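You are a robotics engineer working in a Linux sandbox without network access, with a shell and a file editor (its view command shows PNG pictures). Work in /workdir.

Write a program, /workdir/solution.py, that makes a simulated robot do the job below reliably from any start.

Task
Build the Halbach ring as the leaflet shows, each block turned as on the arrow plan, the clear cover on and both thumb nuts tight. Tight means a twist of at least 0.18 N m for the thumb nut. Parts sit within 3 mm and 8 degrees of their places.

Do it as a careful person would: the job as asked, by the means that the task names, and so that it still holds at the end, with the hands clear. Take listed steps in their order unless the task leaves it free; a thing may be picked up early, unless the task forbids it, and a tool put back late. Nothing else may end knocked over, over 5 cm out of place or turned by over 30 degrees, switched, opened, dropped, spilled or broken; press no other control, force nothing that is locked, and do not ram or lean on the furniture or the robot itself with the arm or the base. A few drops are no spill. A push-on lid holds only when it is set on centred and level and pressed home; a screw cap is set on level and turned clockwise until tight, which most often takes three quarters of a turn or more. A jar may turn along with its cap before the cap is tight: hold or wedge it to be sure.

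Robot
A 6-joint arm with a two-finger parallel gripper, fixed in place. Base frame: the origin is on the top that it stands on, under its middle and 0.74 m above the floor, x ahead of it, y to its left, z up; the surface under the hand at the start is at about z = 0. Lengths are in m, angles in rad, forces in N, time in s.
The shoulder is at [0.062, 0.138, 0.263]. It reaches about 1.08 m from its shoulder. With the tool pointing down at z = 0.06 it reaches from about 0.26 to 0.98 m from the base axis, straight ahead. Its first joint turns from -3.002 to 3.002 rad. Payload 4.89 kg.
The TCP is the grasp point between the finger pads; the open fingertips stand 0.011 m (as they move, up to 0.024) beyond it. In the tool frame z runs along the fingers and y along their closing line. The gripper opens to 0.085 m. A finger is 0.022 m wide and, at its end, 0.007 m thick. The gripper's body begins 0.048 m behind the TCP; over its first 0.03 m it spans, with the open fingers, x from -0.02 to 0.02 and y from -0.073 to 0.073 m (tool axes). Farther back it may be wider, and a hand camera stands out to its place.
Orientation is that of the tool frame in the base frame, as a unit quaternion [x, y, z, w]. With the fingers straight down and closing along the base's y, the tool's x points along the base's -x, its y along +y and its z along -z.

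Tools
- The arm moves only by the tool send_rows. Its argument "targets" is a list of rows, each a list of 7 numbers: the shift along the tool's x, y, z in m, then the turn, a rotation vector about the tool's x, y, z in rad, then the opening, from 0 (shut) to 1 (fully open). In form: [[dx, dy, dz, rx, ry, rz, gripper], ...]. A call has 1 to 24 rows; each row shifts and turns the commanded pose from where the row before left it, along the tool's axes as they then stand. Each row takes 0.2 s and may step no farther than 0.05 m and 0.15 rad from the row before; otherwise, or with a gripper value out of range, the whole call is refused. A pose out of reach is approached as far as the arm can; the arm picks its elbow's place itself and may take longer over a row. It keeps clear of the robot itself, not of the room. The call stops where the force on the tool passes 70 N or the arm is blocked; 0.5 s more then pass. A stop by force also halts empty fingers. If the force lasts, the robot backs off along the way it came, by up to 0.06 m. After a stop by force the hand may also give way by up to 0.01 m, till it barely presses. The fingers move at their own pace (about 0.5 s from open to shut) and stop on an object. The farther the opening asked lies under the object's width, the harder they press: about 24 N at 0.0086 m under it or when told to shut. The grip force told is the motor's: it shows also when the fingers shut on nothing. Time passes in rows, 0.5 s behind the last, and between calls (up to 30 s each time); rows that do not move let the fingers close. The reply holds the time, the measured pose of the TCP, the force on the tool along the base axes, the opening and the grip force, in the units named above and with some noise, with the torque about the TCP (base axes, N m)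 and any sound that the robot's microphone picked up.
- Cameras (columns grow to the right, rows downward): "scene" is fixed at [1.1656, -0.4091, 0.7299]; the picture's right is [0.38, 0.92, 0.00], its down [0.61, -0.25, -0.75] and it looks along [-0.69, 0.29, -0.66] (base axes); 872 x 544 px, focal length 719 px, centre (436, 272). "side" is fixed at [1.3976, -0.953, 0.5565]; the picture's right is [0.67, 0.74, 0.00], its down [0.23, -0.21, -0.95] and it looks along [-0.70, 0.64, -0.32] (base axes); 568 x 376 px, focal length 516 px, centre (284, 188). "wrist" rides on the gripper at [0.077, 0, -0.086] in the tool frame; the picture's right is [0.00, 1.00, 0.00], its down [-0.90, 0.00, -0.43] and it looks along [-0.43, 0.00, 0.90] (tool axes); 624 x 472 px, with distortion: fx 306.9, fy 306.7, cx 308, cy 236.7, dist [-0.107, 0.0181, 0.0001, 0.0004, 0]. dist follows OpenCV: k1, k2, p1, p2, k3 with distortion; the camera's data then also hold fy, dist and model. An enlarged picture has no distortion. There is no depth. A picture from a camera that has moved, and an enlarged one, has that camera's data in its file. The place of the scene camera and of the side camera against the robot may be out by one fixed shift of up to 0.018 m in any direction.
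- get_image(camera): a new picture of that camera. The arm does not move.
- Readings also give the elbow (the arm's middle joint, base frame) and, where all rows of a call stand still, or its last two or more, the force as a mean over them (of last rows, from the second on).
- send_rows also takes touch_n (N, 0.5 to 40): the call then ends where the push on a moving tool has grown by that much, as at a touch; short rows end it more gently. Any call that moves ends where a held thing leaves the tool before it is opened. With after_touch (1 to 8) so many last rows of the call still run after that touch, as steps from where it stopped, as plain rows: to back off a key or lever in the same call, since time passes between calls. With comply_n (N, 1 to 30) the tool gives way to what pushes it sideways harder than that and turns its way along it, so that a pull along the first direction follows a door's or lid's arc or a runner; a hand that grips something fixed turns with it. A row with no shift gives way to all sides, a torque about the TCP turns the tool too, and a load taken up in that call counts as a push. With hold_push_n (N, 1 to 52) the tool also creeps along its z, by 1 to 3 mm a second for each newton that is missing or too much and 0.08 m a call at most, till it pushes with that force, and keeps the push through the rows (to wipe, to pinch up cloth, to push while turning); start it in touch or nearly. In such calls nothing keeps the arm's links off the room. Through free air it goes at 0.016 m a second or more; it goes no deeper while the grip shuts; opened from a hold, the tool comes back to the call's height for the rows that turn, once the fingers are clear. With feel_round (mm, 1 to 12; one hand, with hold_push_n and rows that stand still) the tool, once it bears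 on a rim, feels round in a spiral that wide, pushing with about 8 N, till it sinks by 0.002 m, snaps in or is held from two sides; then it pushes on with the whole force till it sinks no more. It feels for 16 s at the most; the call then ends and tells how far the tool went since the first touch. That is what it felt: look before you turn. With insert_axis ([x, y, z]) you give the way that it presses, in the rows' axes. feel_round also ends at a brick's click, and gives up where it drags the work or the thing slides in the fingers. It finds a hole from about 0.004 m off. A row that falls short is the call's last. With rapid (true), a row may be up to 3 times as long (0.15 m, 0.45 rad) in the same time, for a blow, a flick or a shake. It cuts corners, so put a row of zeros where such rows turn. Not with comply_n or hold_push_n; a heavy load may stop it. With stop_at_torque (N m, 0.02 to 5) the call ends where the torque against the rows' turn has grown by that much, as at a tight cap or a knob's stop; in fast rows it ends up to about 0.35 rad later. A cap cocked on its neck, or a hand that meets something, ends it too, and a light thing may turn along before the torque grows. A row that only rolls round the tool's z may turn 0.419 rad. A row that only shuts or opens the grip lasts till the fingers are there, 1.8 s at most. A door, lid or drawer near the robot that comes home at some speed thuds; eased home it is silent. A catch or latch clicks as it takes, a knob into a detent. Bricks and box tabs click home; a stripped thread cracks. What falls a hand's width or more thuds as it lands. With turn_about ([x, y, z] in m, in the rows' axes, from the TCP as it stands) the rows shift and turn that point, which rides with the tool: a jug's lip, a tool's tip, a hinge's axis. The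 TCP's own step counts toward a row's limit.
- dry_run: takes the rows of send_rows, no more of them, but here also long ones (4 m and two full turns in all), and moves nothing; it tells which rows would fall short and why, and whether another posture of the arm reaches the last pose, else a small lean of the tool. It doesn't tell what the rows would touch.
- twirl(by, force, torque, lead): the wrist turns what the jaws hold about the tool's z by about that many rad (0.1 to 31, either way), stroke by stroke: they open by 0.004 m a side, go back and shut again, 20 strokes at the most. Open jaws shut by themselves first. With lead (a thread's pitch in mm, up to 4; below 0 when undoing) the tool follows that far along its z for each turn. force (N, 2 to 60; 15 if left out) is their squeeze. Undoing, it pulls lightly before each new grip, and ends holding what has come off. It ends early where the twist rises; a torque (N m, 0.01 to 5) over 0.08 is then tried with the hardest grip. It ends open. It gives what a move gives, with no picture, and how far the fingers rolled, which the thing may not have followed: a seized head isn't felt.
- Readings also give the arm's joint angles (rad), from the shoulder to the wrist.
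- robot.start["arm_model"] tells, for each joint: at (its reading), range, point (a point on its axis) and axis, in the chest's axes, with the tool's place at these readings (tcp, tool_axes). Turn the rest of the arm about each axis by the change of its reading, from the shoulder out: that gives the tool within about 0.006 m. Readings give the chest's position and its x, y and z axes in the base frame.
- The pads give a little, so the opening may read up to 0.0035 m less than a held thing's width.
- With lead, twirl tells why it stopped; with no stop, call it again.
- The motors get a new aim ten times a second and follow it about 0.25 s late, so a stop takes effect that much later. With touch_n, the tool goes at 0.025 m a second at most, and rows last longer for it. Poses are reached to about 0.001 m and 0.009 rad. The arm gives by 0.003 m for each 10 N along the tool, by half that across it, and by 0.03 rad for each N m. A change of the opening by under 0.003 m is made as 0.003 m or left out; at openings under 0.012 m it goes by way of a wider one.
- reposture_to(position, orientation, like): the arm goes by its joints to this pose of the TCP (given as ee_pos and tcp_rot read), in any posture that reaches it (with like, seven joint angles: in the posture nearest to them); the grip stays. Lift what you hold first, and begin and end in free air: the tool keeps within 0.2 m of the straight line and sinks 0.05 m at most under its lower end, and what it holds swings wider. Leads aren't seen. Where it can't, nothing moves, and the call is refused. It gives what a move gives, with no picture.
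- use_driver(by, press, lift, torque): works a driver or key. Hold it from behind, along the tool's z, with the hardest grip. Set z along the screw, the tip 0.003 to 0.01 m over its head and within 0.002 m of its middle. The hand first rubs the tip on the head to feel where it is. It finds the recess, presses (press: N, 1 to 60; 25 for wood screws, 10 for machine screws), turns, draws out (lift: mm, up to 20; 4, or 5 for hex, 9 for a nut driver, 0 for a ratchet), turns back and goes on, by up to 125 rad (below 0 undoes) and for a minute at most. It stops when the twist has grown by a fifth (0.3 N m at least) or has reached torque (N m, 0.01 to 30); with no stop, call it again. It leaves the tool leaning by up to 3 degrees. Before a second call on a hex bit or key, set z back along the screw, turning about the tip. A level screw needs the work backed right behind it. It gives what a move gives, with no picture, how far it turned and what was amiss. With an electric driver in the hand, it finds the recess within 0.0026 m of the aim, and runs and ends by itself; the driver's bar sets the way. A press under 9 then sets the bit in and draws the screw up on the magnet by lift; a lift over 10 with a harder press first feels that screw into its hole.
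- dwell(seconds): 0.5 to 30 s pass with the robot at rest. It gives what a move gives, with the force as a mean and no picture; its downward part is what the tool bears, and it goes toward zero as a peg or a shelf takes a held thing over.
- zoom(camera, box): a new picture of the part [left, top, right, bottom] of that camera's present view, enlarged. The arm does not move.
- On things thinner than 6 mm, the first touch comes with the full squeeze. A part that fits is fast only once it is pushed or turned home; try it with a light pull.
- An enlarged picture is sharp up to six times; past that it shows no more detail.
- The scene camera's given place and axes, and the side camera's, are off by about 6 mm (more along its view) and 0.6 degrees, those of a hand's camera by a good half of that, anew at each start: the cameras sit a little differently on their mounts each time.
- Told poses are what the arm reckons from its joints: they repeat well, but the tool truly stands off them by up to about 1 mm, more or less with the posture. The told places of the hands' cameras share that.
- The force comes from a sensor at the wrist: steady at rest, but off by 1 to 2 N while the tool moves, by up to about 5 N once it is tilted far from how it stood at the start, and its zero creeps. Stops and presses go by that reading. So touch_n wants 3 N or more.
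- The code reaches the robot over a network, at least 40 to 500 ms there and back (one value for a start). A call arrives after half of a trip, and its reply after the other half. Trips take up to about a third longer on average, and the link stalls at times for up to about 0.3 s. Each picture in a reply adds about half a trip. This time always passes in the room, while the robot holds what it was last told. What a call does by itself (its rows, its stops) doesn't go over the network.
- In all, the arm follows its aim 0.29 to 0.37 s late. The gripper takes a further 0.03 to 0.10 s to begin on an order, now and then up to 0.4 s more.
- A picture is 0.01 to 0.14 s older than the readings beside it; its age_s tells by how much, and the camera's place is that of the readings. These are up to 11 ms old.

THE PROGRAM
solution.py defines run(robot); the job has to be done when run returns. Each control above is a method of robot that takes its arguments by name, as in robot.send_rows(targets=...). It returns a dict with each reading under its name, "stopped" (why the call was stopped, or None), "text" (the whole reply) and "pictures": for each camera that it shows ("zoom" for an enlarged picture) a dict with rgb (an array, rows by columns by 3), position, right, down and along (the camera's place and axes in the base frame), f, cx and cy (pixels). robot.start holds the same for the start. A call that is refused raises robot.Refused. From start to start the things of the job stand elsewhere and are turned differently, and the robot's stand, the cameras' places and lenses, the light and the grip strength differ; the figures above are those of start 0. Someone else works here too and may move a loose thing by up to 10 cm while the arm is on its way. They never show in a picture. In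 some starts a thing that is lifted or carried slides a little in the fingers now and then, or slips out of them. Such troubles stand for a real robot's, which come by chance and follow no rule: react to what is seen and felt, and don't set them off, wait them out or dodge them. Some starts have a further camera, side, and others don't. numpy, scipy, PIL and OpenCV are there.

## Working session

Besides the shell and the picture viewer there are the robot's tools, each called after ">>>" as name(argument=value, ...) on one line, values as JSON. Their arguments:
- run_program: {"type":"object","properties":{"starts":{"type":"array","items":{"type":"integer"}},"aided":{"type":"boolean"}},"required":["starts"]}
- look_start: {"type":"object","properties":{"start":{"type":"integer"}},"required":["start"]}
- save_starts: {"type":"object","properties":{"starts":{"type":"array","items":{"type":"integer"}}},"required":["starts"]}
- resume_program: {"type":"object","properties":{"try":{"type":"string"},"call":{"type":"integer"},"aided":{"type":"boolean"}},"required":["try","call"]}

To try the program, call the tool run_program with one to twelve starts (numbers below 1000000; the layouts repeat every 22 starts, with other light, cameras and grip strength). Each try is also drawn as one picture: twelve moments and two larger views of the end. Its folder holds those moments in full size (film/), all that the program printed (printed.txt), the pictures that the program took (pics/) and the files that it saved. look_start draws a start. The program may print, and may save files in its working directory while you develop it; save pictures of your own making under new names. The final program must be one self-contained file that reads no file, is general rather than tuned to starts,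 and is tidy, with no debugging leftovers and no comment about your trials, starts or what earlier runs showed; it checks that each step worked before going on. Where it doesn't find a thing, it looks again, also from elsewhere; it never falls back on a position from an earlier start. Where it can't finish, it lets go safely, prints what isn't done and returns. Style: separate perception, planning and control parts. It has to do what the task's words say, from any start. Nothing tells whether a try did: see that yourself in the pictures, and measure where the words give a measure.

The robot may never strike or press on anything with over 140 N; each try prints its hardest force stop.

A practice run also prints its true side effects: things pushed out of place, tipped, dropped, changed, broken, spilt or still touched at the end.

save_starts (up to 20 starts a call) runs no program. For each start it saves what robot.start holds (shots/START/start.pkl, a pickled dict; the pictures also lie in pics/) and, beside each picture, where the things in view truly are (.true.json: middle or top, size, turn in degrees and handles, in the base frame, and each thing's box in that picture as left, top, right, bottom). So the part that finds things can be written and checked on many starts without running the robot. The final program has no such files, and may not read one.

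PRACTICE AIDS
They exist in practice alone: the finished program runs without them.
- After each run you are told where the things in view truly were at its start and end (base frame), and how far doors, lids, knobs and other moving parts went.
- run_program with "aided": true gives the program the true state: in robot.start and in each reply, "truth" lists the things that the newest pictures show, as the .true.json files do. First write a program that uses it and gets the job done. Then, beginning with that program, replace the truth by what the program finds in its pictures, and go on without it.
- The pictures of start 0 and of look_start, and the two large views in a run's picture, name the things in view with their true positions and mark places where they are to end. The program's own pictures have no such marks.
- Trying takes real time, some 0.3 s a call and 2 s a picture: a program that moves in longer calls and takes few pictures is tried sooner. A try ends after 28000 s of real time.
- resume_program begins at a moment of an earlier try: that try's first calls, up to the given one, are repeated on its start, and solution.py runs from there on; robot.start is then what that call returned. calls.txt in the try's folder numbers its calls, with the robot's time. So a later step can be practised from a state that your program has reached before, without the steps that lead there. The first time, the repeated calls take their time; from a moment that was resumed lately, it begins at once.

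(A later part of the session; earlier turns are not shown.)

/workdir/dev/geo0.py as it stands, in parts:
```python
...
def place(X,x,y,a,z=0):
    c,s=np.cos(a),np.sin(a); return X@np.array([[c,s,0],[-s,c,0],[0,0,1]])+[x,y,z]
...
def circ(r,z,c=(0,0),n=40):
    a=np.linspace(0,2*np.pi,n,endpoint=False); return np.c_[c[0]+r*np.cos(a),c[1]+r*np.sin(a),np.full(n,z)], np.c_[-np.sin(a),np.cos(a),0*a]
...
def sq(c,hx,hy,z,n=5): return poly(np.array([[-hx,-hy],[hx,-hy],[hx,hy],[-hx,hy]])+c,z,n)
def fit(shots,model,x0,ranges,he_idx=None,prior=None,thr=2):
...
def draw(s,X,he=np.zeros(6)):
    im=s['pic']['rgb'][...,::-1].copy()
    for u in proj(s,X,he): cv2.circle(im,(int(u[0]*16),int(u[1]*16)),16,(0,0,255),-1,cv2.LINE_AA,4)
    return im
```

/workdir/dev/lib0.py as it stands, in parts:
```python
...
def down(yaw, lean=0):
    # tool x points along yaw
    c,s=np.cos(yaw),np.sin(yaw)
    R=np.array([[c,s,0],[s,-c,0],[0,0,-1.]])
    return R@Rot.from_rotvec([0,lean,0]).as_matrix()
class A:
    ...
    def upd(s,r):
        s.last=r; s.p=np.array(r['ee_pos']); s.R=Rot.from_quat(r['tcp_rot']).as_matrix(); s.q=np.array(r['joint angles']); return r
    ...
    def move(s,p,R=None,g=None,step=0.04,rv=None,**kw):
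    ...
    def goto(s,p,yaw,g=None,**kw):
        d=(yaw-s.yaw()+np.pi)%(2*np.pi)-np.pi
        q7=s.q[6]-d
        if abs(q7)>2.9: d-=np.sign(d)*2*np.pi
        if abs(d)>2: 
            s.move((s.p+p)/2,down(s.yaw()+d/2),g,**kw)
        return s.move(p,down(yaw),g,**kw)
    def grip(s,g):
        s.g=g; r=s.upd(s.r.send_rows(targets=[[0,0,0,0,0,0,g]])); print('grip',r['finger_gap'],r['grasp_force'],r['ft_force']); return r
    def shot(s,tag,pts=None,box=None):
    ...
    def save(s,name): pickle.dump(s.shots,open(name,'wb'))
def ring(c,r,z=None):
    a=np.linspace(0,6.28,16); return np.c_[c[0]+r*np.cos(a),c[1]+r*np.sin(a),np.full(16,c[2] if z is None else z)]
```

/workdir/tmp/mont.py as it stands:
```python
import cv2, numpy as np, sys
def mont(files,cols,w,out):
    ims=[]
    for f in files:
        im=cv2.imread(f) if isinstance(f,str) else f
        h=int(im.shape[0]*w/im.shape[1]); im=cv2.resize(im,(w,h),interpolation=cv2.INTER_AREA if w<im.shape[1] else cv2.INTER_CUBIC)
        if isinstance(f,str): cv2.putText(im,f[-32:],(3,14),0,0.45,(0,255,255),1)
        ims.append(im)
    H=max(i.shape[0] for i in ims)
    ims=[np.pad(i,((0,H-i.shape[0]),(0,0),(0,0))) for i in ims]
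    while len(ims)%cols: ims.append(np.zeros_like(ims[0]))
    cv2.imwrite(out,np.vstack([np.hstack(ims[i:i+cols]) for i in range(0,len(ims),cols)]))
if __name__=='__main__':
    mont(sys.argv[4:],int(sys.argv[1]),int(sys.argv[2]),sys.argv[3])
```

View /workdir/tmp/m1.png

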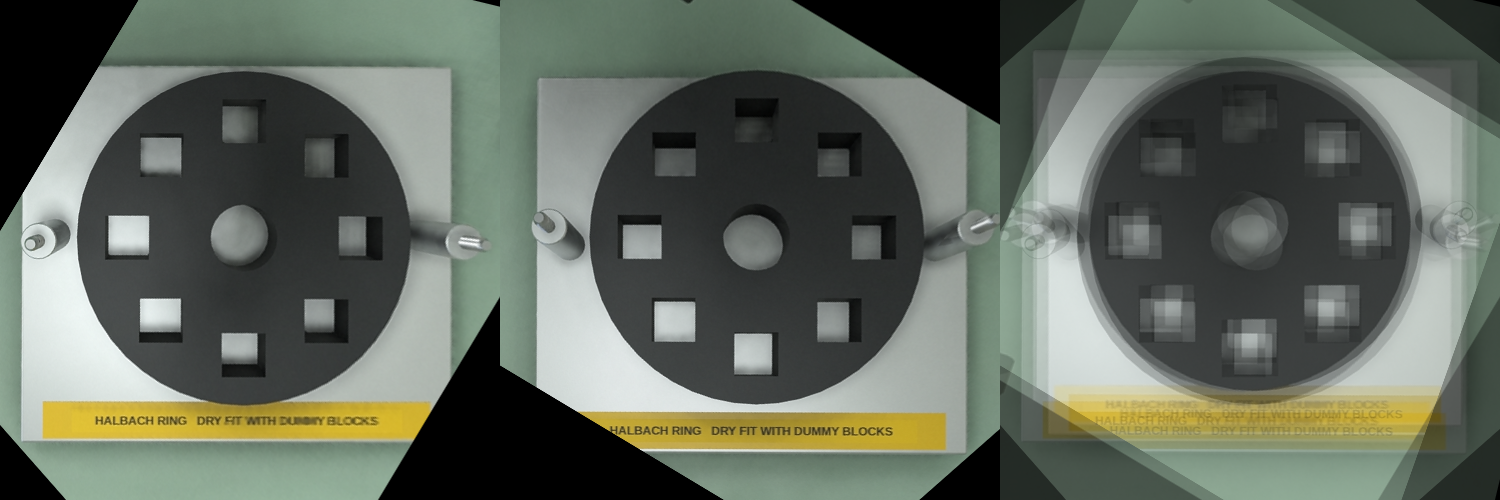

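```bash
cd /workdir; python3 - <<'E'
import pickle,numpy as np
from scipy.spatial.transform import Rotation as Rot
for s in [0,1,2,3,4,5,6,7,8,9,10,11,13,14,15,16,17,18,19]:
    st=pickle.load(open(f'shots/{s}/start.pkl','rb')); p=st['pictures']['wrist']; am=st['arm_model']
    print(s,np.round(p['position']-st['ee_pos'],4),p['along'],p['right'],p['fy'],p['cx'],p['cy'],p['dist'][:2],am['point'][0],np.round(np.array(am['tcp'])+st['chest position']-st['ee_pos'],4))
E
cat > tmp/g2.py <<'E'
import sys; sys.path+=['/workdir/dev','/workdir/tmp']
from geo0 import *; from mont import mont
S=pickle.load(open('runs/004_start13/shots.pkl','rb')); D={s['tag']:s for s in S}
shots=[D[f'base{k}'] for k in range(4)]+[D['base_close']]
# x,y,a, he(6), Rring, ztop, rp, hp, rbore, zplate
def model(x,k):
    parts=[circ(x[9],x[10],n=60),circ(x[13],x[10],n=20)]
    for i in range(8): parts.append(sq(x[11]*np.array([np.cos(i*np.pi/4),np.sin(i*np.pi/4)]),x[12],x[12],x[10]))
    if full: parts.append(sq([0,-.008],.112,.098,x[14],12))
    X=np.vstack([p[0] for p in parts]);T=np.vstack([p[1] for p in parts])
    return place(X,*x[:3]),place(T,0,0,x[2])
full=False
x0=[.429,-.245,np.radians(31),0,0,0,0,0,0,.083,.026,.058,.0108,.016,.01]
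# outer ring only first
m0=model
def mring(x,k):
    X,T=circ(x[9],x[10],n=60); return place(X,*x[:3]),place(T,0,0,x[2])
pr=lambda x: np.r_[x[3:6]/.01,x[6:9]/.02,(x[10]-.026)/.05,(x[14]-.01)/.1]
x=fit(shots[:4],mring,x0,[25,15,8,4],slice(3,9),pr); print(np.round(x*1000,2))
x=fit(shots,model,x,[5,4,3,2,2],slice(3,9),pr); print(np.round(x*1000,2))
full=True
x=fit(shots,model,x,[8,5,3,2,2],slice(3,9),pr); print(np.round(x*1000,2))
pickle.dump(x,open('tmp/x.pkl','wb'))
mont([draw(s,model(x,0)[0],x[3:9]) for s in (shots[0],shots[2],shots[4])],3,624,'tmp/m1.png')
E
python3 tmp/g2.py
```

```text
0 [-0.0772 -0.0011  0.0858] [ 4.299e-01  8.000e-04 -9.029e-01] [-6.e-04  1.e+00  6.e-04] 306.7 308.0 236.7 [-0.107   0.0181] [0.06, 0.0, 0.0] [0. 0. 0.]
1 [-0.0777  0.0005  0.0859] [ 0.4308  0.0016 -0.9024] [-0.0013  1.      0.0012] 306.7 308.0 236.7 [-0.107   0.0181] [0.06, 0.0, 0.0] [-0.0001 -0.0001  0.0001]
2 [-0.0757  0.0006  0.0856] [ 4.298e-01  2.000e-04 -9.029e-01] [2.e-04 1.e+00 3.e-04] 306.7 308.0 236.7 [-0.107   0.0181] [0.06, 0.0, 0.0] [-0.0001  0.0001 -0.0001]
3 [-0.0764  0.0011  0.0855] [ 0.4327  0.0011 -0.9016] [-0.      1.      0.0012] 306.7 308.0 236.7 [-0.107   0.0181] [0.06, 0.0, 0.0] [-0.0002 -0.0002  0.0002]
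4 [-0.0773 -0.0003  0.0859] [ 4.286e-01 -1.000e-04 -9.035e-01] [-3.e-04  1.e+00 -3.e-04] 306.7 308.0 236.7 [-0.107   0.0181] [0.06, 0.0, 0.0] [0.0002 0.0001 0.0001]
5 [-0.0769 -0.0015  0.0854] [ 4.298e-01  8.000e-04 -9.029e-01] [-5.e-04  1.e+00  7.e-04] 306.7 308.0 236.7 [-0.107   0.0181] [0.06, 0.0, 0.0] [-0.0001 -0.0001 -0.0002]
6 [-0.0776  0.0007  0.0855] [ 0.4312  0.0012 -0.9022] [-1.7e-03  1.0e+00  6.0e-04] 306.7 308.0 236.7 [-0.107   0.0181] [0.06, 0.0, 0.0] [0.0002 0.     0.0001]
7 [-0.076  -0.0004  0.0857] [ 4.283e-01 -6.000e-04 -9.037e-01] [-0.0019  1.     -0.0015] 306.7 308.0 236.7 [-0.107   0.0181] [0.06, 0.0, 0.0] [-0.0001 -0.0001  0.    ]
8 [-0.0764  0.0017  0.0856] [ 4.313e-01 -2.000e-04 -9.022e-01] [-6.e-04  1.e+00 -5.e-04] 306.7 308.0 236.7 [-0.107   0.0181] [0.06, 0.0, 0.0] [0.0002 0.0001 0.0001]
9 [-0.0774  0.0012  0.0855] [ 0.431  -0.0013 -0.9024] [ 1.4e-03  1.0e+00 -7.0e-04] 306.7 308.0 236.7 [-0.107   0.0181] [0.06, 0.0, 0.0] [0.     0.     0.0002]
10 [-0.0761  0.001   0.0858] [ 4.294e-01  7.000e-04 -9.031e-01] [-6.e-04  1.e+00  5.e-04] 306.7 308.0 236.7 [-0.107   0.0181] [0.06, 0.0, 0.0] [ 0.0001  0.     -0.0001]
11 [-0.076   0.001   0.0857] [ 4.292e-01 -4.000e-04 -9.033e-01] [ 2.e-04  1.e+00 -4.e-04] 306.7 308.0 236.7 [-0.107   0.0181] [0.06, 0.0, 0.0] [-0.0002  0.      0.    ]
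13 [-0.0766 -0.0015  0.086 ] [ 0.4308  0.001  -0.9025] [-1.3e-03  1.0e+00  6.0e-04] 306.7 308.0 236.7 [-0.107   0.0181] [0.06, 0.0, 0.0] [ 0.0001 -0.0002  0.0002]
14 [-0.0778 -0.0001  0.0858] [ 0.4304 -0.0013 -0.9027] [ 2.9e-03  1.0e+00 -1.0e-04] 306.7 308.0 236.7 [-0.107   0.0181] [0.06, 0.0, 0.0] [0.     0.0002 0.0001]
15 [-0.0761  0.0008  0.0857] [ 0.4294  0.0015 -0.9031] [-1.9e-03  1.0e+00  8.0e-04] 306.7 308.0 236.7 [-0.107   0.0181] [0.06, 0.0, 0.0] [ 0.0001  0.     -0.0001]
16 [-0.0777  0.      0.0857] [ 0.4288  0.0022 -0.9034] [3.0e-04 1.0e+00 2.6e-03] 306.7 308.0 236.7 [-0.107   0.0181] [0.06, 0.0, 0.0] [ 0.     -0.0001  0.    ]
17 [-0.0757  0.0006  0.086 ] [ 4.302e-01 -5.000e-04 -9.028e-01] [-0.0013  1.     -0.0012] 306.7 308.0 236.7 [-0.107   0.0181] [0.06, 0.0, 0.0] [-0.0002 -0.0003  0.0002]
18 [-0.0754  0.0006  0.0858] [ 4.300e-01 -2.000e-04 -9.029e-01] [-2.e-04  1.e+00 -2.e-04] 306.7 308.0 236.7 [-0.107   0.0181] [0.06, 0.0, 0.0] [0.0001 0.     0.0001]
19 [-0.0769  0.0013  0.0856] [ 0.4305 -0.     -0.9026] [ 1.e-04  1.e+00 -0.e+00] 306.7 308.0 236.7 [-0.107   0.0181] [0.06, 0.0, 0.0] [-0.0002 -0.0003 -0.0002]
n 8 med 7.235291513701978e-18 inl 1.0
[ 428.15 -244.09 1425.89   -0.      0.      0.      0.     -0.     -0.
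  243.17   26.     58.     10.8    16.     10.  ]
n 70 med 0.15121946944298792 inl 0.8714285714285714
[ 4.28200000e+02 -2.44070000e+02  1.41947000e+03  5.30000000e-01
  1.21000000e+00  3.20000000e-01  7.62000000e+00  4.18000000e+00
  1.63000000e+00 -2.17262536e+12  2.90300000e+01  5.70100000e+01
  1.06000000e+01  1.54800000e+01  1.00000000e+01]
n 85 med 0.2226257175207151 inl 0.8823529411764706
[ 4.28240000e+02 -2.44290000e+02  1.41235000e+03 -5.00000000e-01
  4.65000000e+00 -4.60000000e-01  1.75000000e+00  1.48900000e+01
  9.93000000e+00 -6.51787607e+13  2.80000000e+01  5.73900000e+01
  1.02600000e+01  1.50600000e+01  9.66000000e+00]
```

View /workdir/tmp/m1.png

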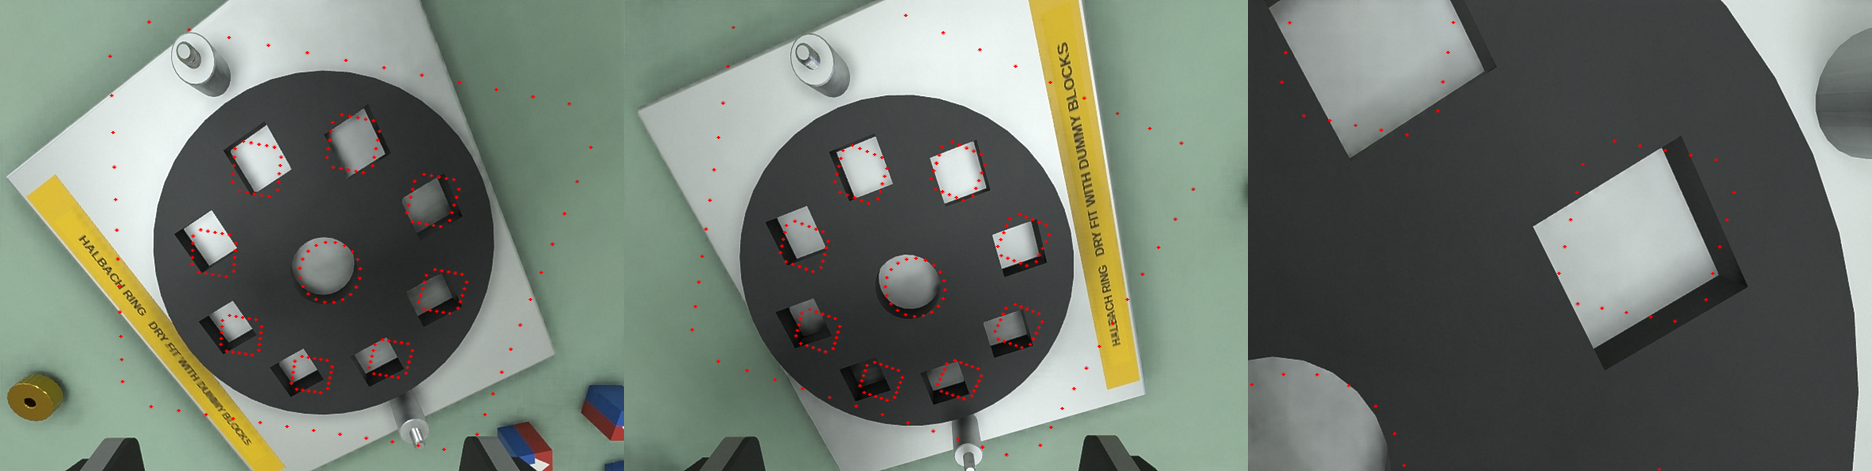

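```bash
cd /workdir; python3 - <<'E'
s=open('tmp/g2.py').read()
s=s.replace("x=fit(shots[:4],mring,x0,[25,15,8,4],slice(3,9),pr)","x=fit(shots[:4],mring,x0,[25,15,8,4],slice(3,9),lambda x:np.r_[pr(x),(x-x0)[[2,9,10,11,12,13,14]]*1e4])")
s=s.replace("from geo0 import *","from geo0 import *; np.set_printoptions(suppress=True,linewidth=150)")
open('tmp/g2.py','w').write(s)
E
python3 tmp/g2.py
```

```text
n 233 med 0.17602941450165188 inl 0.9785407725321889
[ 428.14 -243.71  541.05   -1.1     4.18    1.31    1.44    3.86  -24.43   83.     26.     58.     10.8    16.     10.  ]
n 775 med 0.10596028710292937 inl 0.9754838709677419
[ 430.4  -243.43  294.91   -6.68   15.63    6.95    0.87  100.09 -221.8    78.33   31.99   54.92   10.27   15.54   10.  ]
n 886 med 0.11129480812890055 inl 0.9808126410835214
[ 430.27 -243.2   300.31   -5.09   15.78    0.51    1.46   97.71 -216.72   80.46   33.13   56.42   10.56   15.96   16.42]
```

View /workdir/tmp/m1.png

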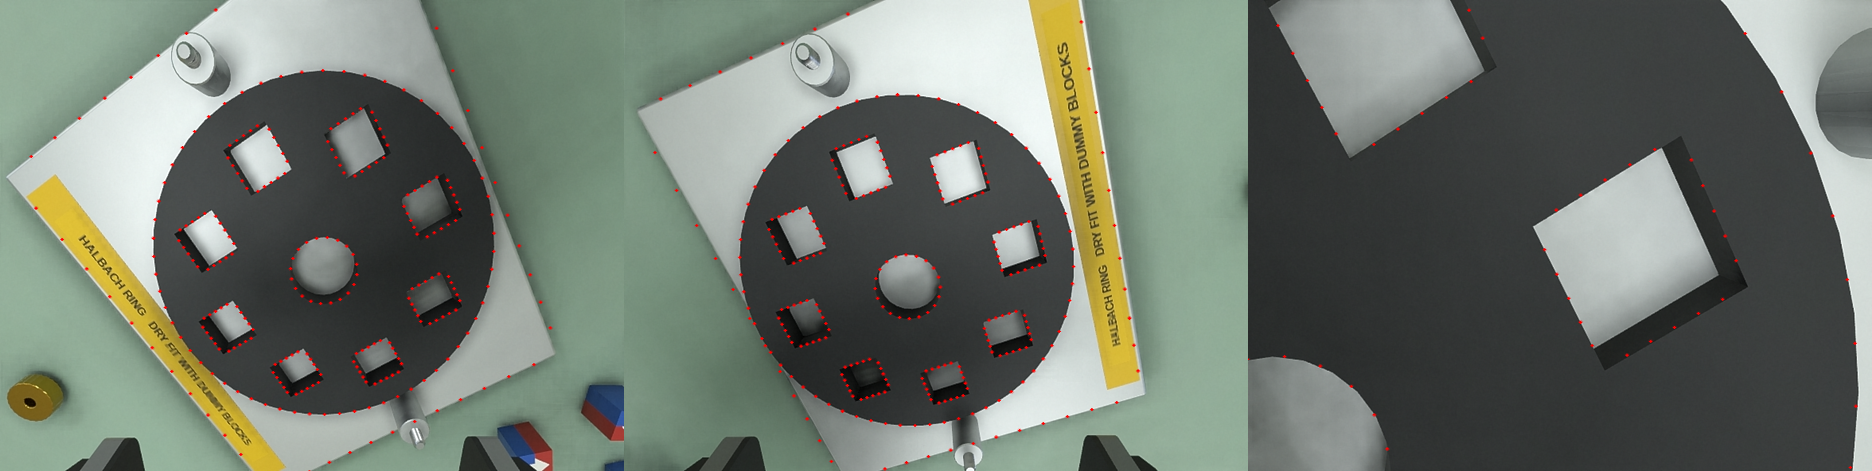

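```bash
cd /workdir; cat > solution.py <<'E'
import sys,os; sys.path.insert(0,'/workdir/dev')
from lib0 import *
np.set_printoptions(suppress=True,linewidth=170)
def run(robot):
    a=A(robot); T=robot.start['truth']
    get=lambda n:[t for t in T if t['name']==n]
    b=np.array(get('ring base')[0]['centre']); by=np.radians(get('ring base')[0]['yaw'])
    k=0
    for dx,dy,z,y,l in [(0,0,.22,np.pi,0),(.02,.07,.15,np.pi,0),(.02,-.07,.15,np.pi,0),(-.05,0,.15,np.pi,0),(.08,0,.13,np.pi,0),(0,0,.11,np.pi,0),(0,0,.15,np.pi/2,0),(0,0,.13,0.1,0),(0,0,.13,np.pi/2,0),(0,0,.13,np.pi,0),(0,0,.13,1.5*np.pi,0),(0,0,.13,np.pi,0.5),(0,0,.16,np.pi,-0.3)]:
        if l: a.move(np.r_[b[:2]+[dx,dy],z],down(y,l))
        else: a.goto(np.r_[b[:2]+[dx,dy],z],y)
        a.upd(robot.dwell(seconds=0.5))
        a.shot(f'cal{k}',ring(b,0.115)); k+=1
    a.move(np.r_[b[:2],.12],down(np.pi))
    p0=a.p.copy()
    print('zero rows')
    for i in range(3):
        r=a.upd(robot.send_rows(targets=[[0,0,0,0,0,0,1]])); print(np.round((a.p-p0)*1000,1),r['tcp_rot'],r['t'])
    for d in ([.0002,0,0],[-.0002,0,0],[0,.0003,0],[0,-.0003,0]):
        print(d)
        for i in range(6):
            r=a.upd(robot.send_rows(targets=[[*d,0,0,0,1]])); print(np.round((a.p-p0)*1000,1),r['tcp_rot'],r['t'])
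    t=get('arrow block')[0]; c=np.array(t['centre']); y=np.radians(t['yaw'])+np.pi
    a.goto(np.r_[c[:2],.1],y,g=.5)
    a.shot('blk',ring(c,.03))
    a.move(np.r_[c[:2],.034],down(y)); a.move(np.r_[c[:2],.034],down(y))
    a.shot('pre',box=[230,240,390,400])
    a.grip(0.1)
    a.shot('held0',box=[230,240,390,400])
    a.move(np.r_[c[:2],.1],down(y))
    a.shot('held1',box=[230,240,390,400])
    a.goto(np.r_[b[:2],.1],by+np.pi)
    a.shot('heldfull')
    a.save('shots.pkl')
E
```

```text
(no output)
```

>>> run_program(starts=[13], aided=true)

```text
start 13: the program ran to its end; ended at 79 s after 78 calls; force stops 0; side effects: ring block0 is still touched; picture: runs/005_start13/film.png
truly, at the start (base frame, m): ring base middle [0.433, -0.252, 0.029], turned 31.0 degrees; arrow block middle [0.544, -0.117, 0.016], turned 14.0 degrees; arrow block middle [0.241, -0.044, 0.016], turned 81.0 degrees; arrow block middle [0.516, -0.068, 0.016], turned -90.0 degrees; arrow block middle [0.497, 0.056, 0.016], turned -75.0 degrees; arrow block middle [0.335, 0.035, 0.016], turned 118.0 degrees; arrow block middle [0.36, 0.083, 0.016], turned -67.0 degrees; arrow block middle [0.574, -0.038, 0.016], turned -75.0 degrees; arrow block middle [0.248, -0.107, 0.016], turned 95.0 degrees; clear cover middle [0.758, -0.408, 0.014], turned -57.0 degrees; thumb nut middle [0.508, -0.414, 0.008], turned -105.0 degrees; thumb nut middle [0.68, -0.135, 0.008], turned 125.0 degrees
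truly, at the end (base frame, m): ring base middle [0.433, -0.252, 0.029], turned 31.0 degrees; arrow block middle [0.433, -0.253, 0.081], turned 31.0 degrees; arrow block middle [0.241, -0.044, 0.016], turned 81.0 degrees; arrow block middle [0.516, -0.068, 0.016], turned -90.0 degrees; arrow block middle [0.497, 0.056, 0.016], turned -75.0 degrees; arrow block middle [0.335, 0.035, 0.016], turned 118.0 degrees; arrow block middle [0.36, 0.083, 0.016], turned -67.0 degrees; arrow block middle [0.574, -0.038, 0.016], turned -75.0 degrees; arrow block middle [0.248, -0.107, 0.016], turned 95.0 degrees; clear cover middle [0.758, -0.408, 0.014], turned -57.0 degrees; thumb nut middle [0.508, -0.414, 0.008], turned -105.0 degrees; thumb nut middle [0.68, -0.135, 0.008], turned 125.0 degrees; leaflet middle [0.858, -0.111, 0.133], turned -45.0 degrees; arrow plan middle [0.572, 0.177, 0.133], turned -44.0 degrees
  0.     2.265  2.47   1.573 -2.466] [-0.7, 0.2, 0.0] 0.0853
move err [-0.2  0.2 -0.1] [ 0.0034  0.0008 -0.0029] [-0.719  0.391  0.     1.962  1.967  1.897 -0.658] [-0.6, 1.4, -1.1] 0.0853
move err [-0.2  0.6  0. ] [-0.0003  0.001   0.002 ] [-1.044  0.073  0.     2.414  2.644  1.312 -1.023] [-0.3, -1.1, 0.7] 0.0853
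move err [-0.1  0.2  0.8] [0.002 0.004 0.002] [-0.897  0.225  0.     2.278  2.505  1.569 -0.895] [-1.1, -0.2, 0.3] 0.0853
zero rows
[0.  0.  0.1] [0.001, 1.0, -0.001, 0.002] 46.6
[0.  0.  0.1] [0.001, 1.0, -0.001, 0.002] 47.6
[0.  0.  0.1] [0.001, 1.0, -0.001, 0.002] 48.5
[0.0002, 0, 0]
[0.  0.  0.1] [0.001, 1.0, -0.001, 0.002] 49.5
[0.  0.  0.1] [0.001, 1.0, -0.001, 0.002] 50.4
[0.  0.  0.1] [0.001, 1.0, -0.001, 0.002] 51.4
[0.  0.  0.1] [0.001, 1.0, -0.001, 0.002] 52.3
[0.  0.  0.1] [0.001, 1.0, -0.001, 0.002] 53.2
[-1.2  0.  -0.7] [0.001, 1.0, -0.001, 0.002] 54.2
[-0.0002, 0, 0]
[-1.1  0.  -0.7] [0.001, 1.0, -0.001, 0.002] 55.1
[-1.1  0.  -0.7] [0.001, 1.0, -0.001, 0.002] 56.0
[-0.4  0.   0. ] [0.001, 1.0, -0.001, 0.002] 57.0
[-0.5  0.  -0.1] [0.001, 1.0, -0.001, 0.002] 57.9
[-0.5  0.  -0.1] [0.001, 1.0, -0.001, 0.002] 58.9
[ 0.7 -0.2 -0.4] [0.001, 1.0, -0.001, 0.002] 59.8
[0, 0.0003, 0]
[ 0.6 -0.1 -0.4] [0.001, 1.0, -0.001, 0.002] 60.7
[ 0.6 -0.1 -0.4] [0.001, 1.0, -0.001, 0.002] 61.7
[ 0.5  0.9 -0.4] [0.001, 1.0, -0.001, 0.002] 62.6
[ 0.5  0.6 -0.5] [0.001, 1.0, -0.001, 0.002] 63.6
[ 0.5  0.7 -0.5] [0.001, 1.0, -0.001, 0.002] 64.5
[ 0.4  1.7 -0.5] [0.001, 1.0, -0.001, 0.002] 65.4
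[0, -0.0003, 0]
[ 0.4  1.7 -0.5] [0.001, 1.0, -0.001, 0.002] 66.4
[ 0.5  0.6 -0.6] [0.001, 1.0, -0.001, 0.002] 67.3
[ 0.5  0.7 -0.6] [0.001, 1.0, -0.001, 0.002] 68.3
[ 0.5  0.7 -0.6] [0.001, 1.0, -0.001, 0.002] 69.2
[ 0.6 -0.3 -0.7] [0.001, 1.0, -0.001, 0.002] 70.2
[ 0.6 -0.3 -0.8] [0.001, 1.0, -0.001, 0.002] 71.1
move err [-0.5  0.7  0.7] [-0.0015 -0.0042 -0.0001] [-0.51   0.361  0.     2.154  2.51   1.571 -0.752] [-0.8, 0.2, -0.5] 0.0428
move err [ 0.  -0.7 -0.2] [-0.002  -0.0002 -0.0001] [-0.51   0.525  0.     2.176  2.7    1.571 -0.754] [-1.0, 0.4, 0.4] 0.0428
move err [ 0.  -0.7 -0.2] [ 0.002   0.0002 -0.0001] [-0.51   0.525  0.     2.178  2.704  1.571 -0.754] [-0.8, 0.0, 0.5] 0.0428
grip 0.02 22.2 [-0.7, 0.3, 0.5]
move err [ 0.5 -0.4  0.3] [0.     0.     0.0018] [-0.51   0.363  0.     2.154  2.519  1.571 -0.754] [-0.7, -0.5, -0.4] 0.02
move err [ 0.  -0.6 -0.8] [-0.0044  0.0009 -0.0018] [-0.899  0.283  0.     2.286  2.566  1.567 -1.442] [-0.4, 0.1, 0.0] 0.02
```

```bash
cd /workdir; cat runs/005_start13/printed.txt | cut -c1-150;  python3 tmp/mont.py 4 480 tmp/m1.png $(ls runs/005_start13/pics/*zoom.png | tail -3) $(ls runs/005_start13/pics/*wrist.png | tail -1)
```

```text
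move err [-0.2  0.3  0.5] [ 0.002 -0.002 -0.   ] [-0.895  0.021  0.     2.162  2.183  1.573 -0.895] [-0.3, -0.7, 0.0] 0.0853
move err [ 0.5  0.  -0.2] [-0.    -0.002 -0.   ] [-0.745  0.122  0.     2.292  2.414  1.573 -0.747] [-0.4, -0.1, 0.1] 0.0853
move err [ 0.  -0.1 -0.7] [-0.004  0.    -0.   ] [-0.955  0.278  0.     2.089  2.365  1.569 -0.955] [-1.2, 0.0, 0.6] 0.0853
move err [-0.2  0.2  0.1] [ 0.002  0.004 -0.   ] [-0.998  0.066  0.     2.356  2.426  1.569 -0.998] [-0.6, -0.5, -0.5] 0.0853
move err [ 0.3 -0.3  0.3] [-0.    -0.004 -0.   ] [-0.768  0.335  0.     2.073  2.407  1.573 -0.768] [-0.4, 0.1, 0.2] 0.0853
move err [ 0.2 -0.3  0.5] [ 0.     0.002 -0.   ] [-0.899  0.253  0.     2.283  2.536  1.569 -0.899] [-0.6, 0.0, 0.5] 0.0853
move err [ 0.1  0.  -0.7] [-0.0028  0.     -0.    ] [-0.897  0.161  0.     2.248  2.405  1.571  0.674] [-0.2, -0.2, -0.7] 0.0853
move err [ 0.4 -0.5  0.1] [ 0.0001 -0.002  -0.    ] [-0.895  0.204  0.     2.265  2.47   1.573  2.147] [-0.6, -0.2, 0.3] 0.0853
move err [-0.5  0.3  0.1] [0.     0.0028 0.0028] [-0.897  0.202  0.     2.271  2.475  1.569  0.675] [-1.3, -0.4, 0.5] 0.0853
move err [-0.3  0.2  0.1] [ 0.     0.004 -0.004] [-0.899  0.202  0.     2.271  2.475  1.567 -0.902] [0.1, 0.0, -0.2] 0.0853
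move err [-0.1 -0.1  0. ] [-0.     -0.0028 -0.    ] [-0.895  0.204  0.     2.265  2.47   1.573 -2.466] [-0.7, 0.2, 0.0] 0.0853
move err [-0.2  0.2 -0.1] [ 0.0034  0.0008 -0.0029] [-0.719  0.391  0.     1.962  1.967  1.897 -0.658] [-0.6, 1.4, -1.1] 0.0853
move err [-0.2  0.6  0. ] [-0.0003  0.001   0.002 ] [-1.044  0.073  0.     2.414  2.644  1.312 -1.023] [-0.3, -1.1, 0.7] 0.0853
move err [-0.1  0.2  0.8] [0.002 0.004 0.002] [-0.897  0.225  0.     2.278  2.505  1.569 -0.895] [-1.1, -0.2, 0.3] 0.0853
zero rows
[0.  0.  0.1] [0.001, 1.0, -0.001, 0.002] 46.6
[0.  0.  0.1] [0.001, 1.0, -0.001, 0.002] 47.6
[0.  0.  0.1] [0.001, 1.0, -0.001, 0.002] 48.5
[0.0002, 0, 0]
[0.  0.  0.1] [0.001, 1.0, -0.001, 0.002] 49.5
[0.  0.  0.1] [0.001, 1.0, -0.001, 0.002] 50.4
[0.  0.  0.1] [0.001, 1.0, -0.001, 0.002] 51.4
[0.  0.  0.1] [0.001, 1.0, -0.001, 0.002] 52.3
[0.  0.  0.1] [0.001, 1.0, -0.001, 0.002] 53.2
[-1.2  0.  -0.7] [0.001, 1.0, -0.001, 0.002] 54.2
[-0.0002, 0, 0]
[-1.1  0.  -0.7] [0.001, 1.0, -0.001, 0.002] 55.1
[-1.1  0.  -0.7] [0.001, 1.0, -0.001, 0.002] 56.0
[-0.4  0.   0. ] [0.001, 1.0, -0.001, 0.002] 57.0
[-0.5  0.  -0.1] [0.001, 1.0, -0.001, 0.002] 57.9
[-0.5  0.  -0.1] [0.001, 1.0, -0.001, 0.002] 58.9
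[ 0.7 -0.2 -0.4] [0.001, 1.0, -0.001, 0.002] 59.8
[0, 0.0003, 0]
[ 0.6 -0.1 -0.4] [0.001, 1.0, -0.001, 0.002] 60.7
[ 0.6 -0.1 -0.4] [0.001, 1.0, -0.001, 0.002] 61.7
[ 0.5  0.9 -0.4] [0.001, 1.0, -0.001, 0.002] 62.6
[ 0.5  0.6 -0.5] [0.001, 1.0, -0.001, 0.002] 63.6
[ 0.5  0.7 -0.5] [0.001, 1.0, -0.001, 0.002] 64.5
[ 0.4  1.7 -0.5] [0.001, 1.0, -0.001, 0.002] 65.4
[0, -0.0003, 0]
[ 0.4  1.7 -0.5] [0.001, 1.0, -0.001, 0.002] 66.4
[ 0.5  0.6 -0.6] [0.001, 1.0, -0.001, 0.002] 67.3
[ 0.5  0.7 -0.6] [0.001, 1.0, -0.001, 0.002] 68.3
[ 0.5  0.7 -0.6] [0.001, 1.0, -0.001, 0.002] 69.2
[ 0.6 -0.3 -0.7] [0.001, 1.0, -0.001, 0.002] 70.2
[ 0.6 -0.3 -0.8] [0.001, 1.0, -0.001, 0.002] 71.1
move err [-0.5  0.7  0.7] [-0.0015 -0.0042 -0.0001] [-0.51   0.361  0.     2.154  2.51   1.571 -0.752] [-0.8, 0.2, -0.5] 0.0428
move err [ 0.  -0.7 -0.2] [-0.002  -0.0002 -0.0001] [-0.51   0.525  0.     2.176  2.7    1.571 -0.754] [-1.0, 0.4, 0.4] 0.0428
move err [ 0.  -0.7 -0.2] [ 0.002   0.0002 -0.0001] [-0.51   0.525  0.     2.178  2.704  1.571 -0.754] [-0.8, 0.0, 0.5] 0.0428
grip 0.02 22.2 [-0.7, 0.3, 0.5]
move err [ 0.5 -0.4  0.3] [0.     0.     0.0018] [-0.51   0.363  0.     2.154  2.519  1.571 -0.754] [-0.7, -0.5, -0.4] 0.02
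move err [ 0.  -0.6 -0.8] [-0.0044  0.0009 -0.0018] [-0.899  0.283  0.     2.286  2.566  1.567 -1.442] [-0.4, 0.1, 0.0] 0.02
```

View /workdir/tmp/m1.png

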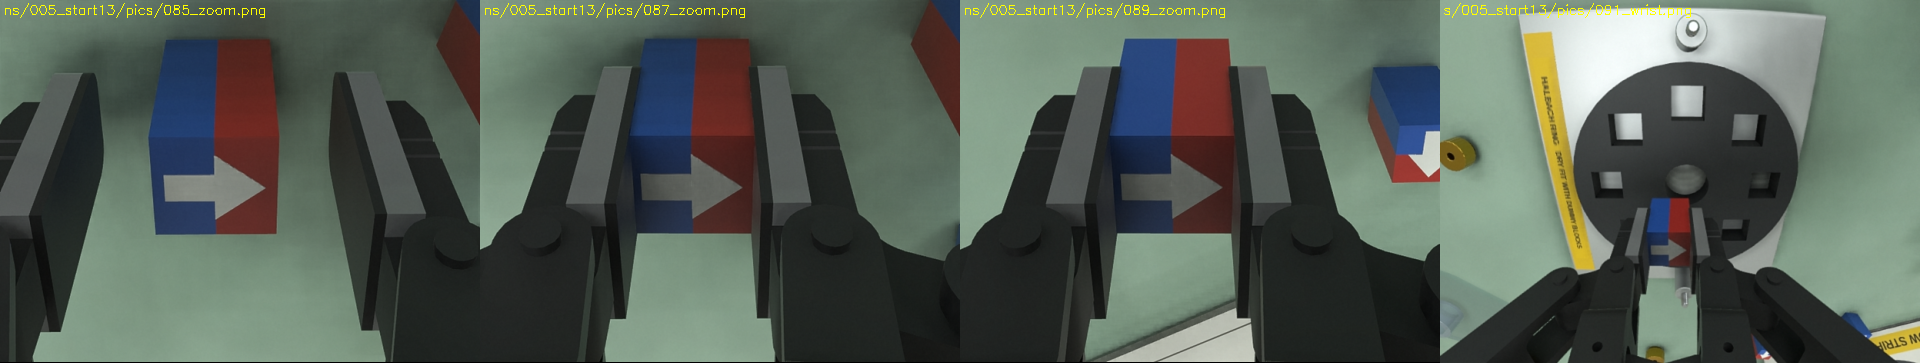

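```bash
cd /workdir; cat > tmp/g3.py <<'E'
import sys; sys.path+=['/workdir/dev','/workdir/tmp']
from geo0 import *; from mont import mont
np.set_printoptions(suppress=True,linewidth=150)
S=pickle.load(open('runs/005_start13/shots.pkl','rb')); D={s['tag']:s for s in S}
shots=[D[f'cal{k}'] for k in range(13)]
for s in shots:
    p=s['pic']; M=np.array([p['right'],p['down'],p['along']])
    print(np.round(1000*(p['position']-s['p']-s['R']@[.0768,0,-.0857]),2),end=' ')
print()
def model(x,k):
    parts=[circ(x[9],x[10],n=60),circ(x[13],x[10],n=20)]
    for i in range(8): parts.append(sq(x[11]*np.array([np.cos(i*np.pi/4),np.sin(i*np.pi/4)]),x[12],x[12],x[10]))
    X=np.vstack([p[0] for p in parts]);T=np.vstack([p[1] for p in parts])
    return place(X,*x[:3]),place(T,0,0,x[2])
x0=np.array([.429,-.245,np.radians(31),0,0,0,0,0,0,.080,.028,.056,.0105,.016,.01])
def mring(x,k):
    X,T=circ(x[9],x[10],n=60); return place(X,*x[:3]),place(T,0,0,x[2])
pr=lambda x: np.r_[x[3:6]/.01,x[6:9]/.02,(x[10]-.026)/.05,(x[14]-.01)/.1]
x=fit(shots,mring,x0,[25,15,8,4],slice(3,9),lambda x:np.r_[pr(x),(x-x0)[[2,9,11,12,13,14]]*1e4]); print(np.round(x*1000,2))
x=fit(shots,model,x,[5,4,3,2,2],slice(3,9),pr); print(np.round(x*1000,2))
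pickle.dump(x,open('tmp/x.pkl','wb'))
# per view residual pose
for k,s in enumerate(shots):
    def m(y,_):
        z=x.copy(); z[:3]+=y[:3]; z[10]+=y[3]; return model(z,0)
    y=fit([s],m,np.r_[0,0,0,0,x[3:9]],[3,2],slice(4,10),lambda y:(y[4:]-x[3:9])*1e7); print(k,np.round(y[:4]*1000,2))
E
python3 tmp/g3.py | grep -v '^n'
```

```text
[ 0.3 -1.2 -0.2] [ 0.2 -1.2 -0.1] [ 0.3 -1.4 -0.1] [-0.  -1.5  0. ] [ 0.3 -1.1  0.1] [-0.  -1.2  0.2] [ 0.41 -1.36 -0.02] [ 0.03 -1.23  0.15] [ 0.31 -1.1  -0.  ] [ 0.34 -1.15  0.21] [ 0.26 -0.8   0.2 ] [ 0.7  -1.   -0.01] [ 0.14 -1.18 -0.07] 
[ 428.29 -244.17  541.05   -2.75    3.3     6.11    2.56   -3.3    -2.22   79.83   29.54   56.     10.5    16.     10.  ]
[ 428.3  -244.16  537.21   -2.73    3.22    6.04    2.8    -3.66   -2.42   79.83   29.6    55.97   10.48   15.85   10.  ]
0 [-0.07  0.14  0.07 -0.17]
1 [-0.03 -0.14 -0.26 -0.13]
2 [ 0.04 -0.08  0.22 -0.04]
3 [-0.29 -0.01  0.31  0.14]
4 [-0.02  0.03 -0.27 -0.12]
5 [-0.15 -0.05  0.13  0.16]
6 [ 0.15 -0.08  0.05 -0.15]
7 [ 0.01  0.03  0.31 -0.03]
8 [ 0.01 -0.05 -0.13 -0.07]
9 [-0.04  0.07 -0.04  0.2 ]
10 [0.04 0.15 0.2  0.14]
11 [ 0.08  0.02  0.12 -0.02]
12 [ 0.03 -0.02  0.05  0.08]
```

```bash
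cd /workdir; cat > solution.py <<'E'
import sys,os; sys.path.insert(0,'/workdir/dev')
from lib0 import *
np.set_printoptions(suppress=True,linewidth=170)
def run(robot):
    a=A(robot)
    a.goto(np.array([.43,-.25,.12]),np.pi)
    p0=a.p.copy(); log=[]; cmd=np.zeros(6)
    for d,n in (([.0002,0,0,0,0,0],14),([-.0002,0,0,0,0,0],14),([0,.0002,0,0,0,0],12),([0,0,.0003,0,0,0],14),([0,0,0,0,.001,0],8),([0,0,0,0,0,.001],6)):
        for i in range(n):
            r=a.upd(robot.send_rows(targets=[[*d,1]])); cmd+=d
            print(np.round(cmd*1000,1),np.round((a.p-p0)*1000,1),r['tcp_rot'],r['joint angles'],r['elbow'])
E
```

```text
(no output)
```

>>> run_program(starts=[13], aided=true)

```text
start 13: the program ran to its end; ended at 66 s after 69 calls; force stops 0; side effects: none; picture: runs/006_start13/film.png
truly, at the start (base frame, m): ring base middle [0.433, -0.252, 0.029], turned 31.0 degrees; arrow block middle [0.544, -0.117, 0.016], turned 14.0 degrees; arrow block middle [0.241, -0.044, 0.016], turned 81.0 degrees; arrow block middle [0.516, -0.068, 0.016], turned -90.0 degrees; arrow block middle [0.497, 0.056, 0.016], turned -75.0 degrees; arrow block middle [0.335, 0.035, 0.016], turned 118.0 degrees; arrow block middle [0.36, 0.083, 0.016], turned -67.0 degrees; arrow block middle [0.574, -0.038, 0.016], turned -75.0 degrees; arrow block middle [0.248, -0.107, 0.016], turned 95.0 degrees; clear cover middle [0.758, -0.408, 0.014], turned -57.0 degrees; thumb nut middle [0.508, -0.414, 0.008], turned -105.0 degrees; thumb nut middle [0.68, -0.135, 0.008], turned 125.0 degrees
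truly, at the end (base frame, m): ring base middle [0.433, -0.252, 0.029], turned 31.0 degrees; arrow block middle [0.544, -0.117, 0.016], turned 14.0 degrees; arrow block middle [0.241, -0.044, 0.016], turned 81.0 degrees; arrow block middle [0.516, -0.068, 0.016], turned -90.0 degrees; arrow block middle [0.497, 0.056, 0.016], turned -75.0 degrees; arrow block middle [0.335, 0.035, 0.016], turned 118.0 degrees; arrow block middle [0.36, 0.083, 0.016], turned -67.0 degrees; arrow block middle [0.574, -0.038, 0.016], turned -75.0 degrees; arrow block middle [0.248, -0.107, 0.016], turned 95.0 degrees; clear cover middle [0.758, -0.408, 0.014], turned -57.0 degrees; thumb nut middle [0.508, -0.414, 0.008], turned -105.0 degrees; thumb nut middle [0.68, -0.135, 0.008], turned 125.0 degrees; leaflet middle [0.858, -0.111, 0.133], turned -45.0 degrees; arrow plan middle [0.572, 0.177, 0.133], turned -44.0 degrees
249, -0.0699, 0.6771]
[0.  2.4 3.3 0.  0.  0. ] [ 0.6  1.9 -2.9] [0.0, 1.0, 0.0, 0.0] [-0.895, 0.225, 0.0, 2.29, 2.515, 1.571, -0.895] [0.1249, -0.0699, 0.6771]
[0.  2.4 3.6 0.  0.  0. ] [ 0.4  1.9 -3.8] [0.0, 1.0, 0.0, 0.0] [-0.895, 0.229, 0.0, 2.29, 2.519, 1.571, -0.895] [0.126, -0.0708, 0.6769]
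[0.  2.4 3.9 0.  0.  0. ] [ 0.3  1.9 -3.8] [0.0, 1.0, 0.0, 0.0] [-0.895, 0.229, 0.0, 2.29, 2.519, 1.571, -0.895] [0.126, -0.0708, 0.6769]
[0.  2.4 4.2 0.  0.  0. ] [ 0.4  1.9 -3.8] [0.0, 1.0, 0.0, 0.0] [-0.895, 0.229, 0.0, 2.29, 2.519, 1.571, -0.895] [0.126, -0.0708, 0.6769]
[0.  2.4 4.2 0.  1.  0. ] [ 0.4  1.9 -3.8] [0.0, 1.0, 0.0, 0.0] [-0.895, 0.229, 0.0, 2.29, 2.519, 1.571, -0.895] [0.126, -0.0708, 0.6769]
[0.  2.4 4.2 0.  2.  0. ] [ 0.4  1.9 -3.8] [0.0, 1.0, 0.0, 0.0] [-0.895, 0.229, 0.0, 2.29, 2.519, 1.571, -0.895] [0.126, -0.0708, 0.6769]
[0.  2.4 4.2 0.  3.  0. ] [ 0.3  1.9 -3.8] [0.0, 1.0, 0.0, 0.0] [-0.895, 0.229, 0.0, 2.29, 2.519, 1.571, -0.895] [0.126, -0.0708, 0.6769]
[0.  2.4 4.2 0.  4.  0. ] [ 0.3  1.9 -3.8] [0.0, 1.0, 0.0, 0.0] [-0.895, 0.229, 0.0, 2.29, 2.519, 1.571, -0.895] [0.126, -0.0708, 0.6769]
[0.  2.4 4.2 0.  5.  0. ] [ 0.4  1.9 -3.8] [0.0, 1.0, 0.0, 0.0] [-0.895, 0.229, 0.0, 2.29, 2.519, 1.571, -0.895] [0.126, -0.0708, 0.6769]
[0.  2.4 4.2 0.  6.  0. ] [ 0.4  1.9 -3.8] [0.0, 1.0, 0.0, -0.004] [-0.89, 0.23, 0.0, 2.285, 2.51, 1.578, -0.892] [0.127, -0.071, 0.677]
[0.  2.4 4.2 0.  7.  0. ] [ 0.4  1.9 -3.8] [0.0, 1.0, 0.0, -0.004] [-0.89, 0.23, 0.0, 2.285, 2.51, 1.578, -0.892] [0.127, -0.071, 0.677]
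[0.  2.4 4.2 0.  8.  0. ] [ 0.4  1.9 -3.8] [0.0, 1.0, 0.0, -0.004] [-0.89, 0.23, 0.0, 2.285, 2.51, 1.578, -0.892] [0.127, -0.071, 0.677]
[0.  2.4 4.2 0.  8.  1. ] [ 0.4  1.9 -3.8] [0.0, 1.0, 0.0, -0.004] [-0.89, 0.23, 0.0, 2.285, 2.51, 1.578, -0.892] [0.127, -0.071, 0.677]
[0.  2.4 4.2 0.  8.  2. ] [ 0.4  1.9 -3.8] [0.0, 1.0, 0.0, -0.004] [-0.89, 0.23, 0.0, 2.285, 2.51, 1.578, -0.892] [0.127, -0.071, 0.677]
[0.  2.4 4.2 0.  8.  3. ] [ 0.4  1.9 -3.8] [0.0, 1.0, 0.0, -0.004] [-0.89, 0.23, 0.0, 2.285, 2.51, 1.578, -0.892] [0.127, -0.071, 0.677]
[0.  2.4 4.2 0.  8.  4. ] [ 0.4  1.9 -3.8] [0.0, 1.0, 0.0, -0.004] [-0.89, 0.23, 0.0, 2.285, 2.51, 1.578, -0.892] [0.127, -0.071, 0.677]
[0.  2.4 4.2 0.  8.  5. ] [ 0.4  1.9 -3.8] [0.0, 1.0, 0.0, -0.004] [-0.89, 0.23, 0.0, 2.285, 2.51, 1.578, -0.892] [0.127, -0.071, 0.677]
[0.  2.4 4.2 0.  8.  6. ] [ 0.4  1.9 -3.8] [0.004, 1.0, 0.0, -0.005] [-0.89, 0.23, 0.0, 2.285, 2.51, 1.578, -0.881] [0.127, -0.071, 0.677]
```

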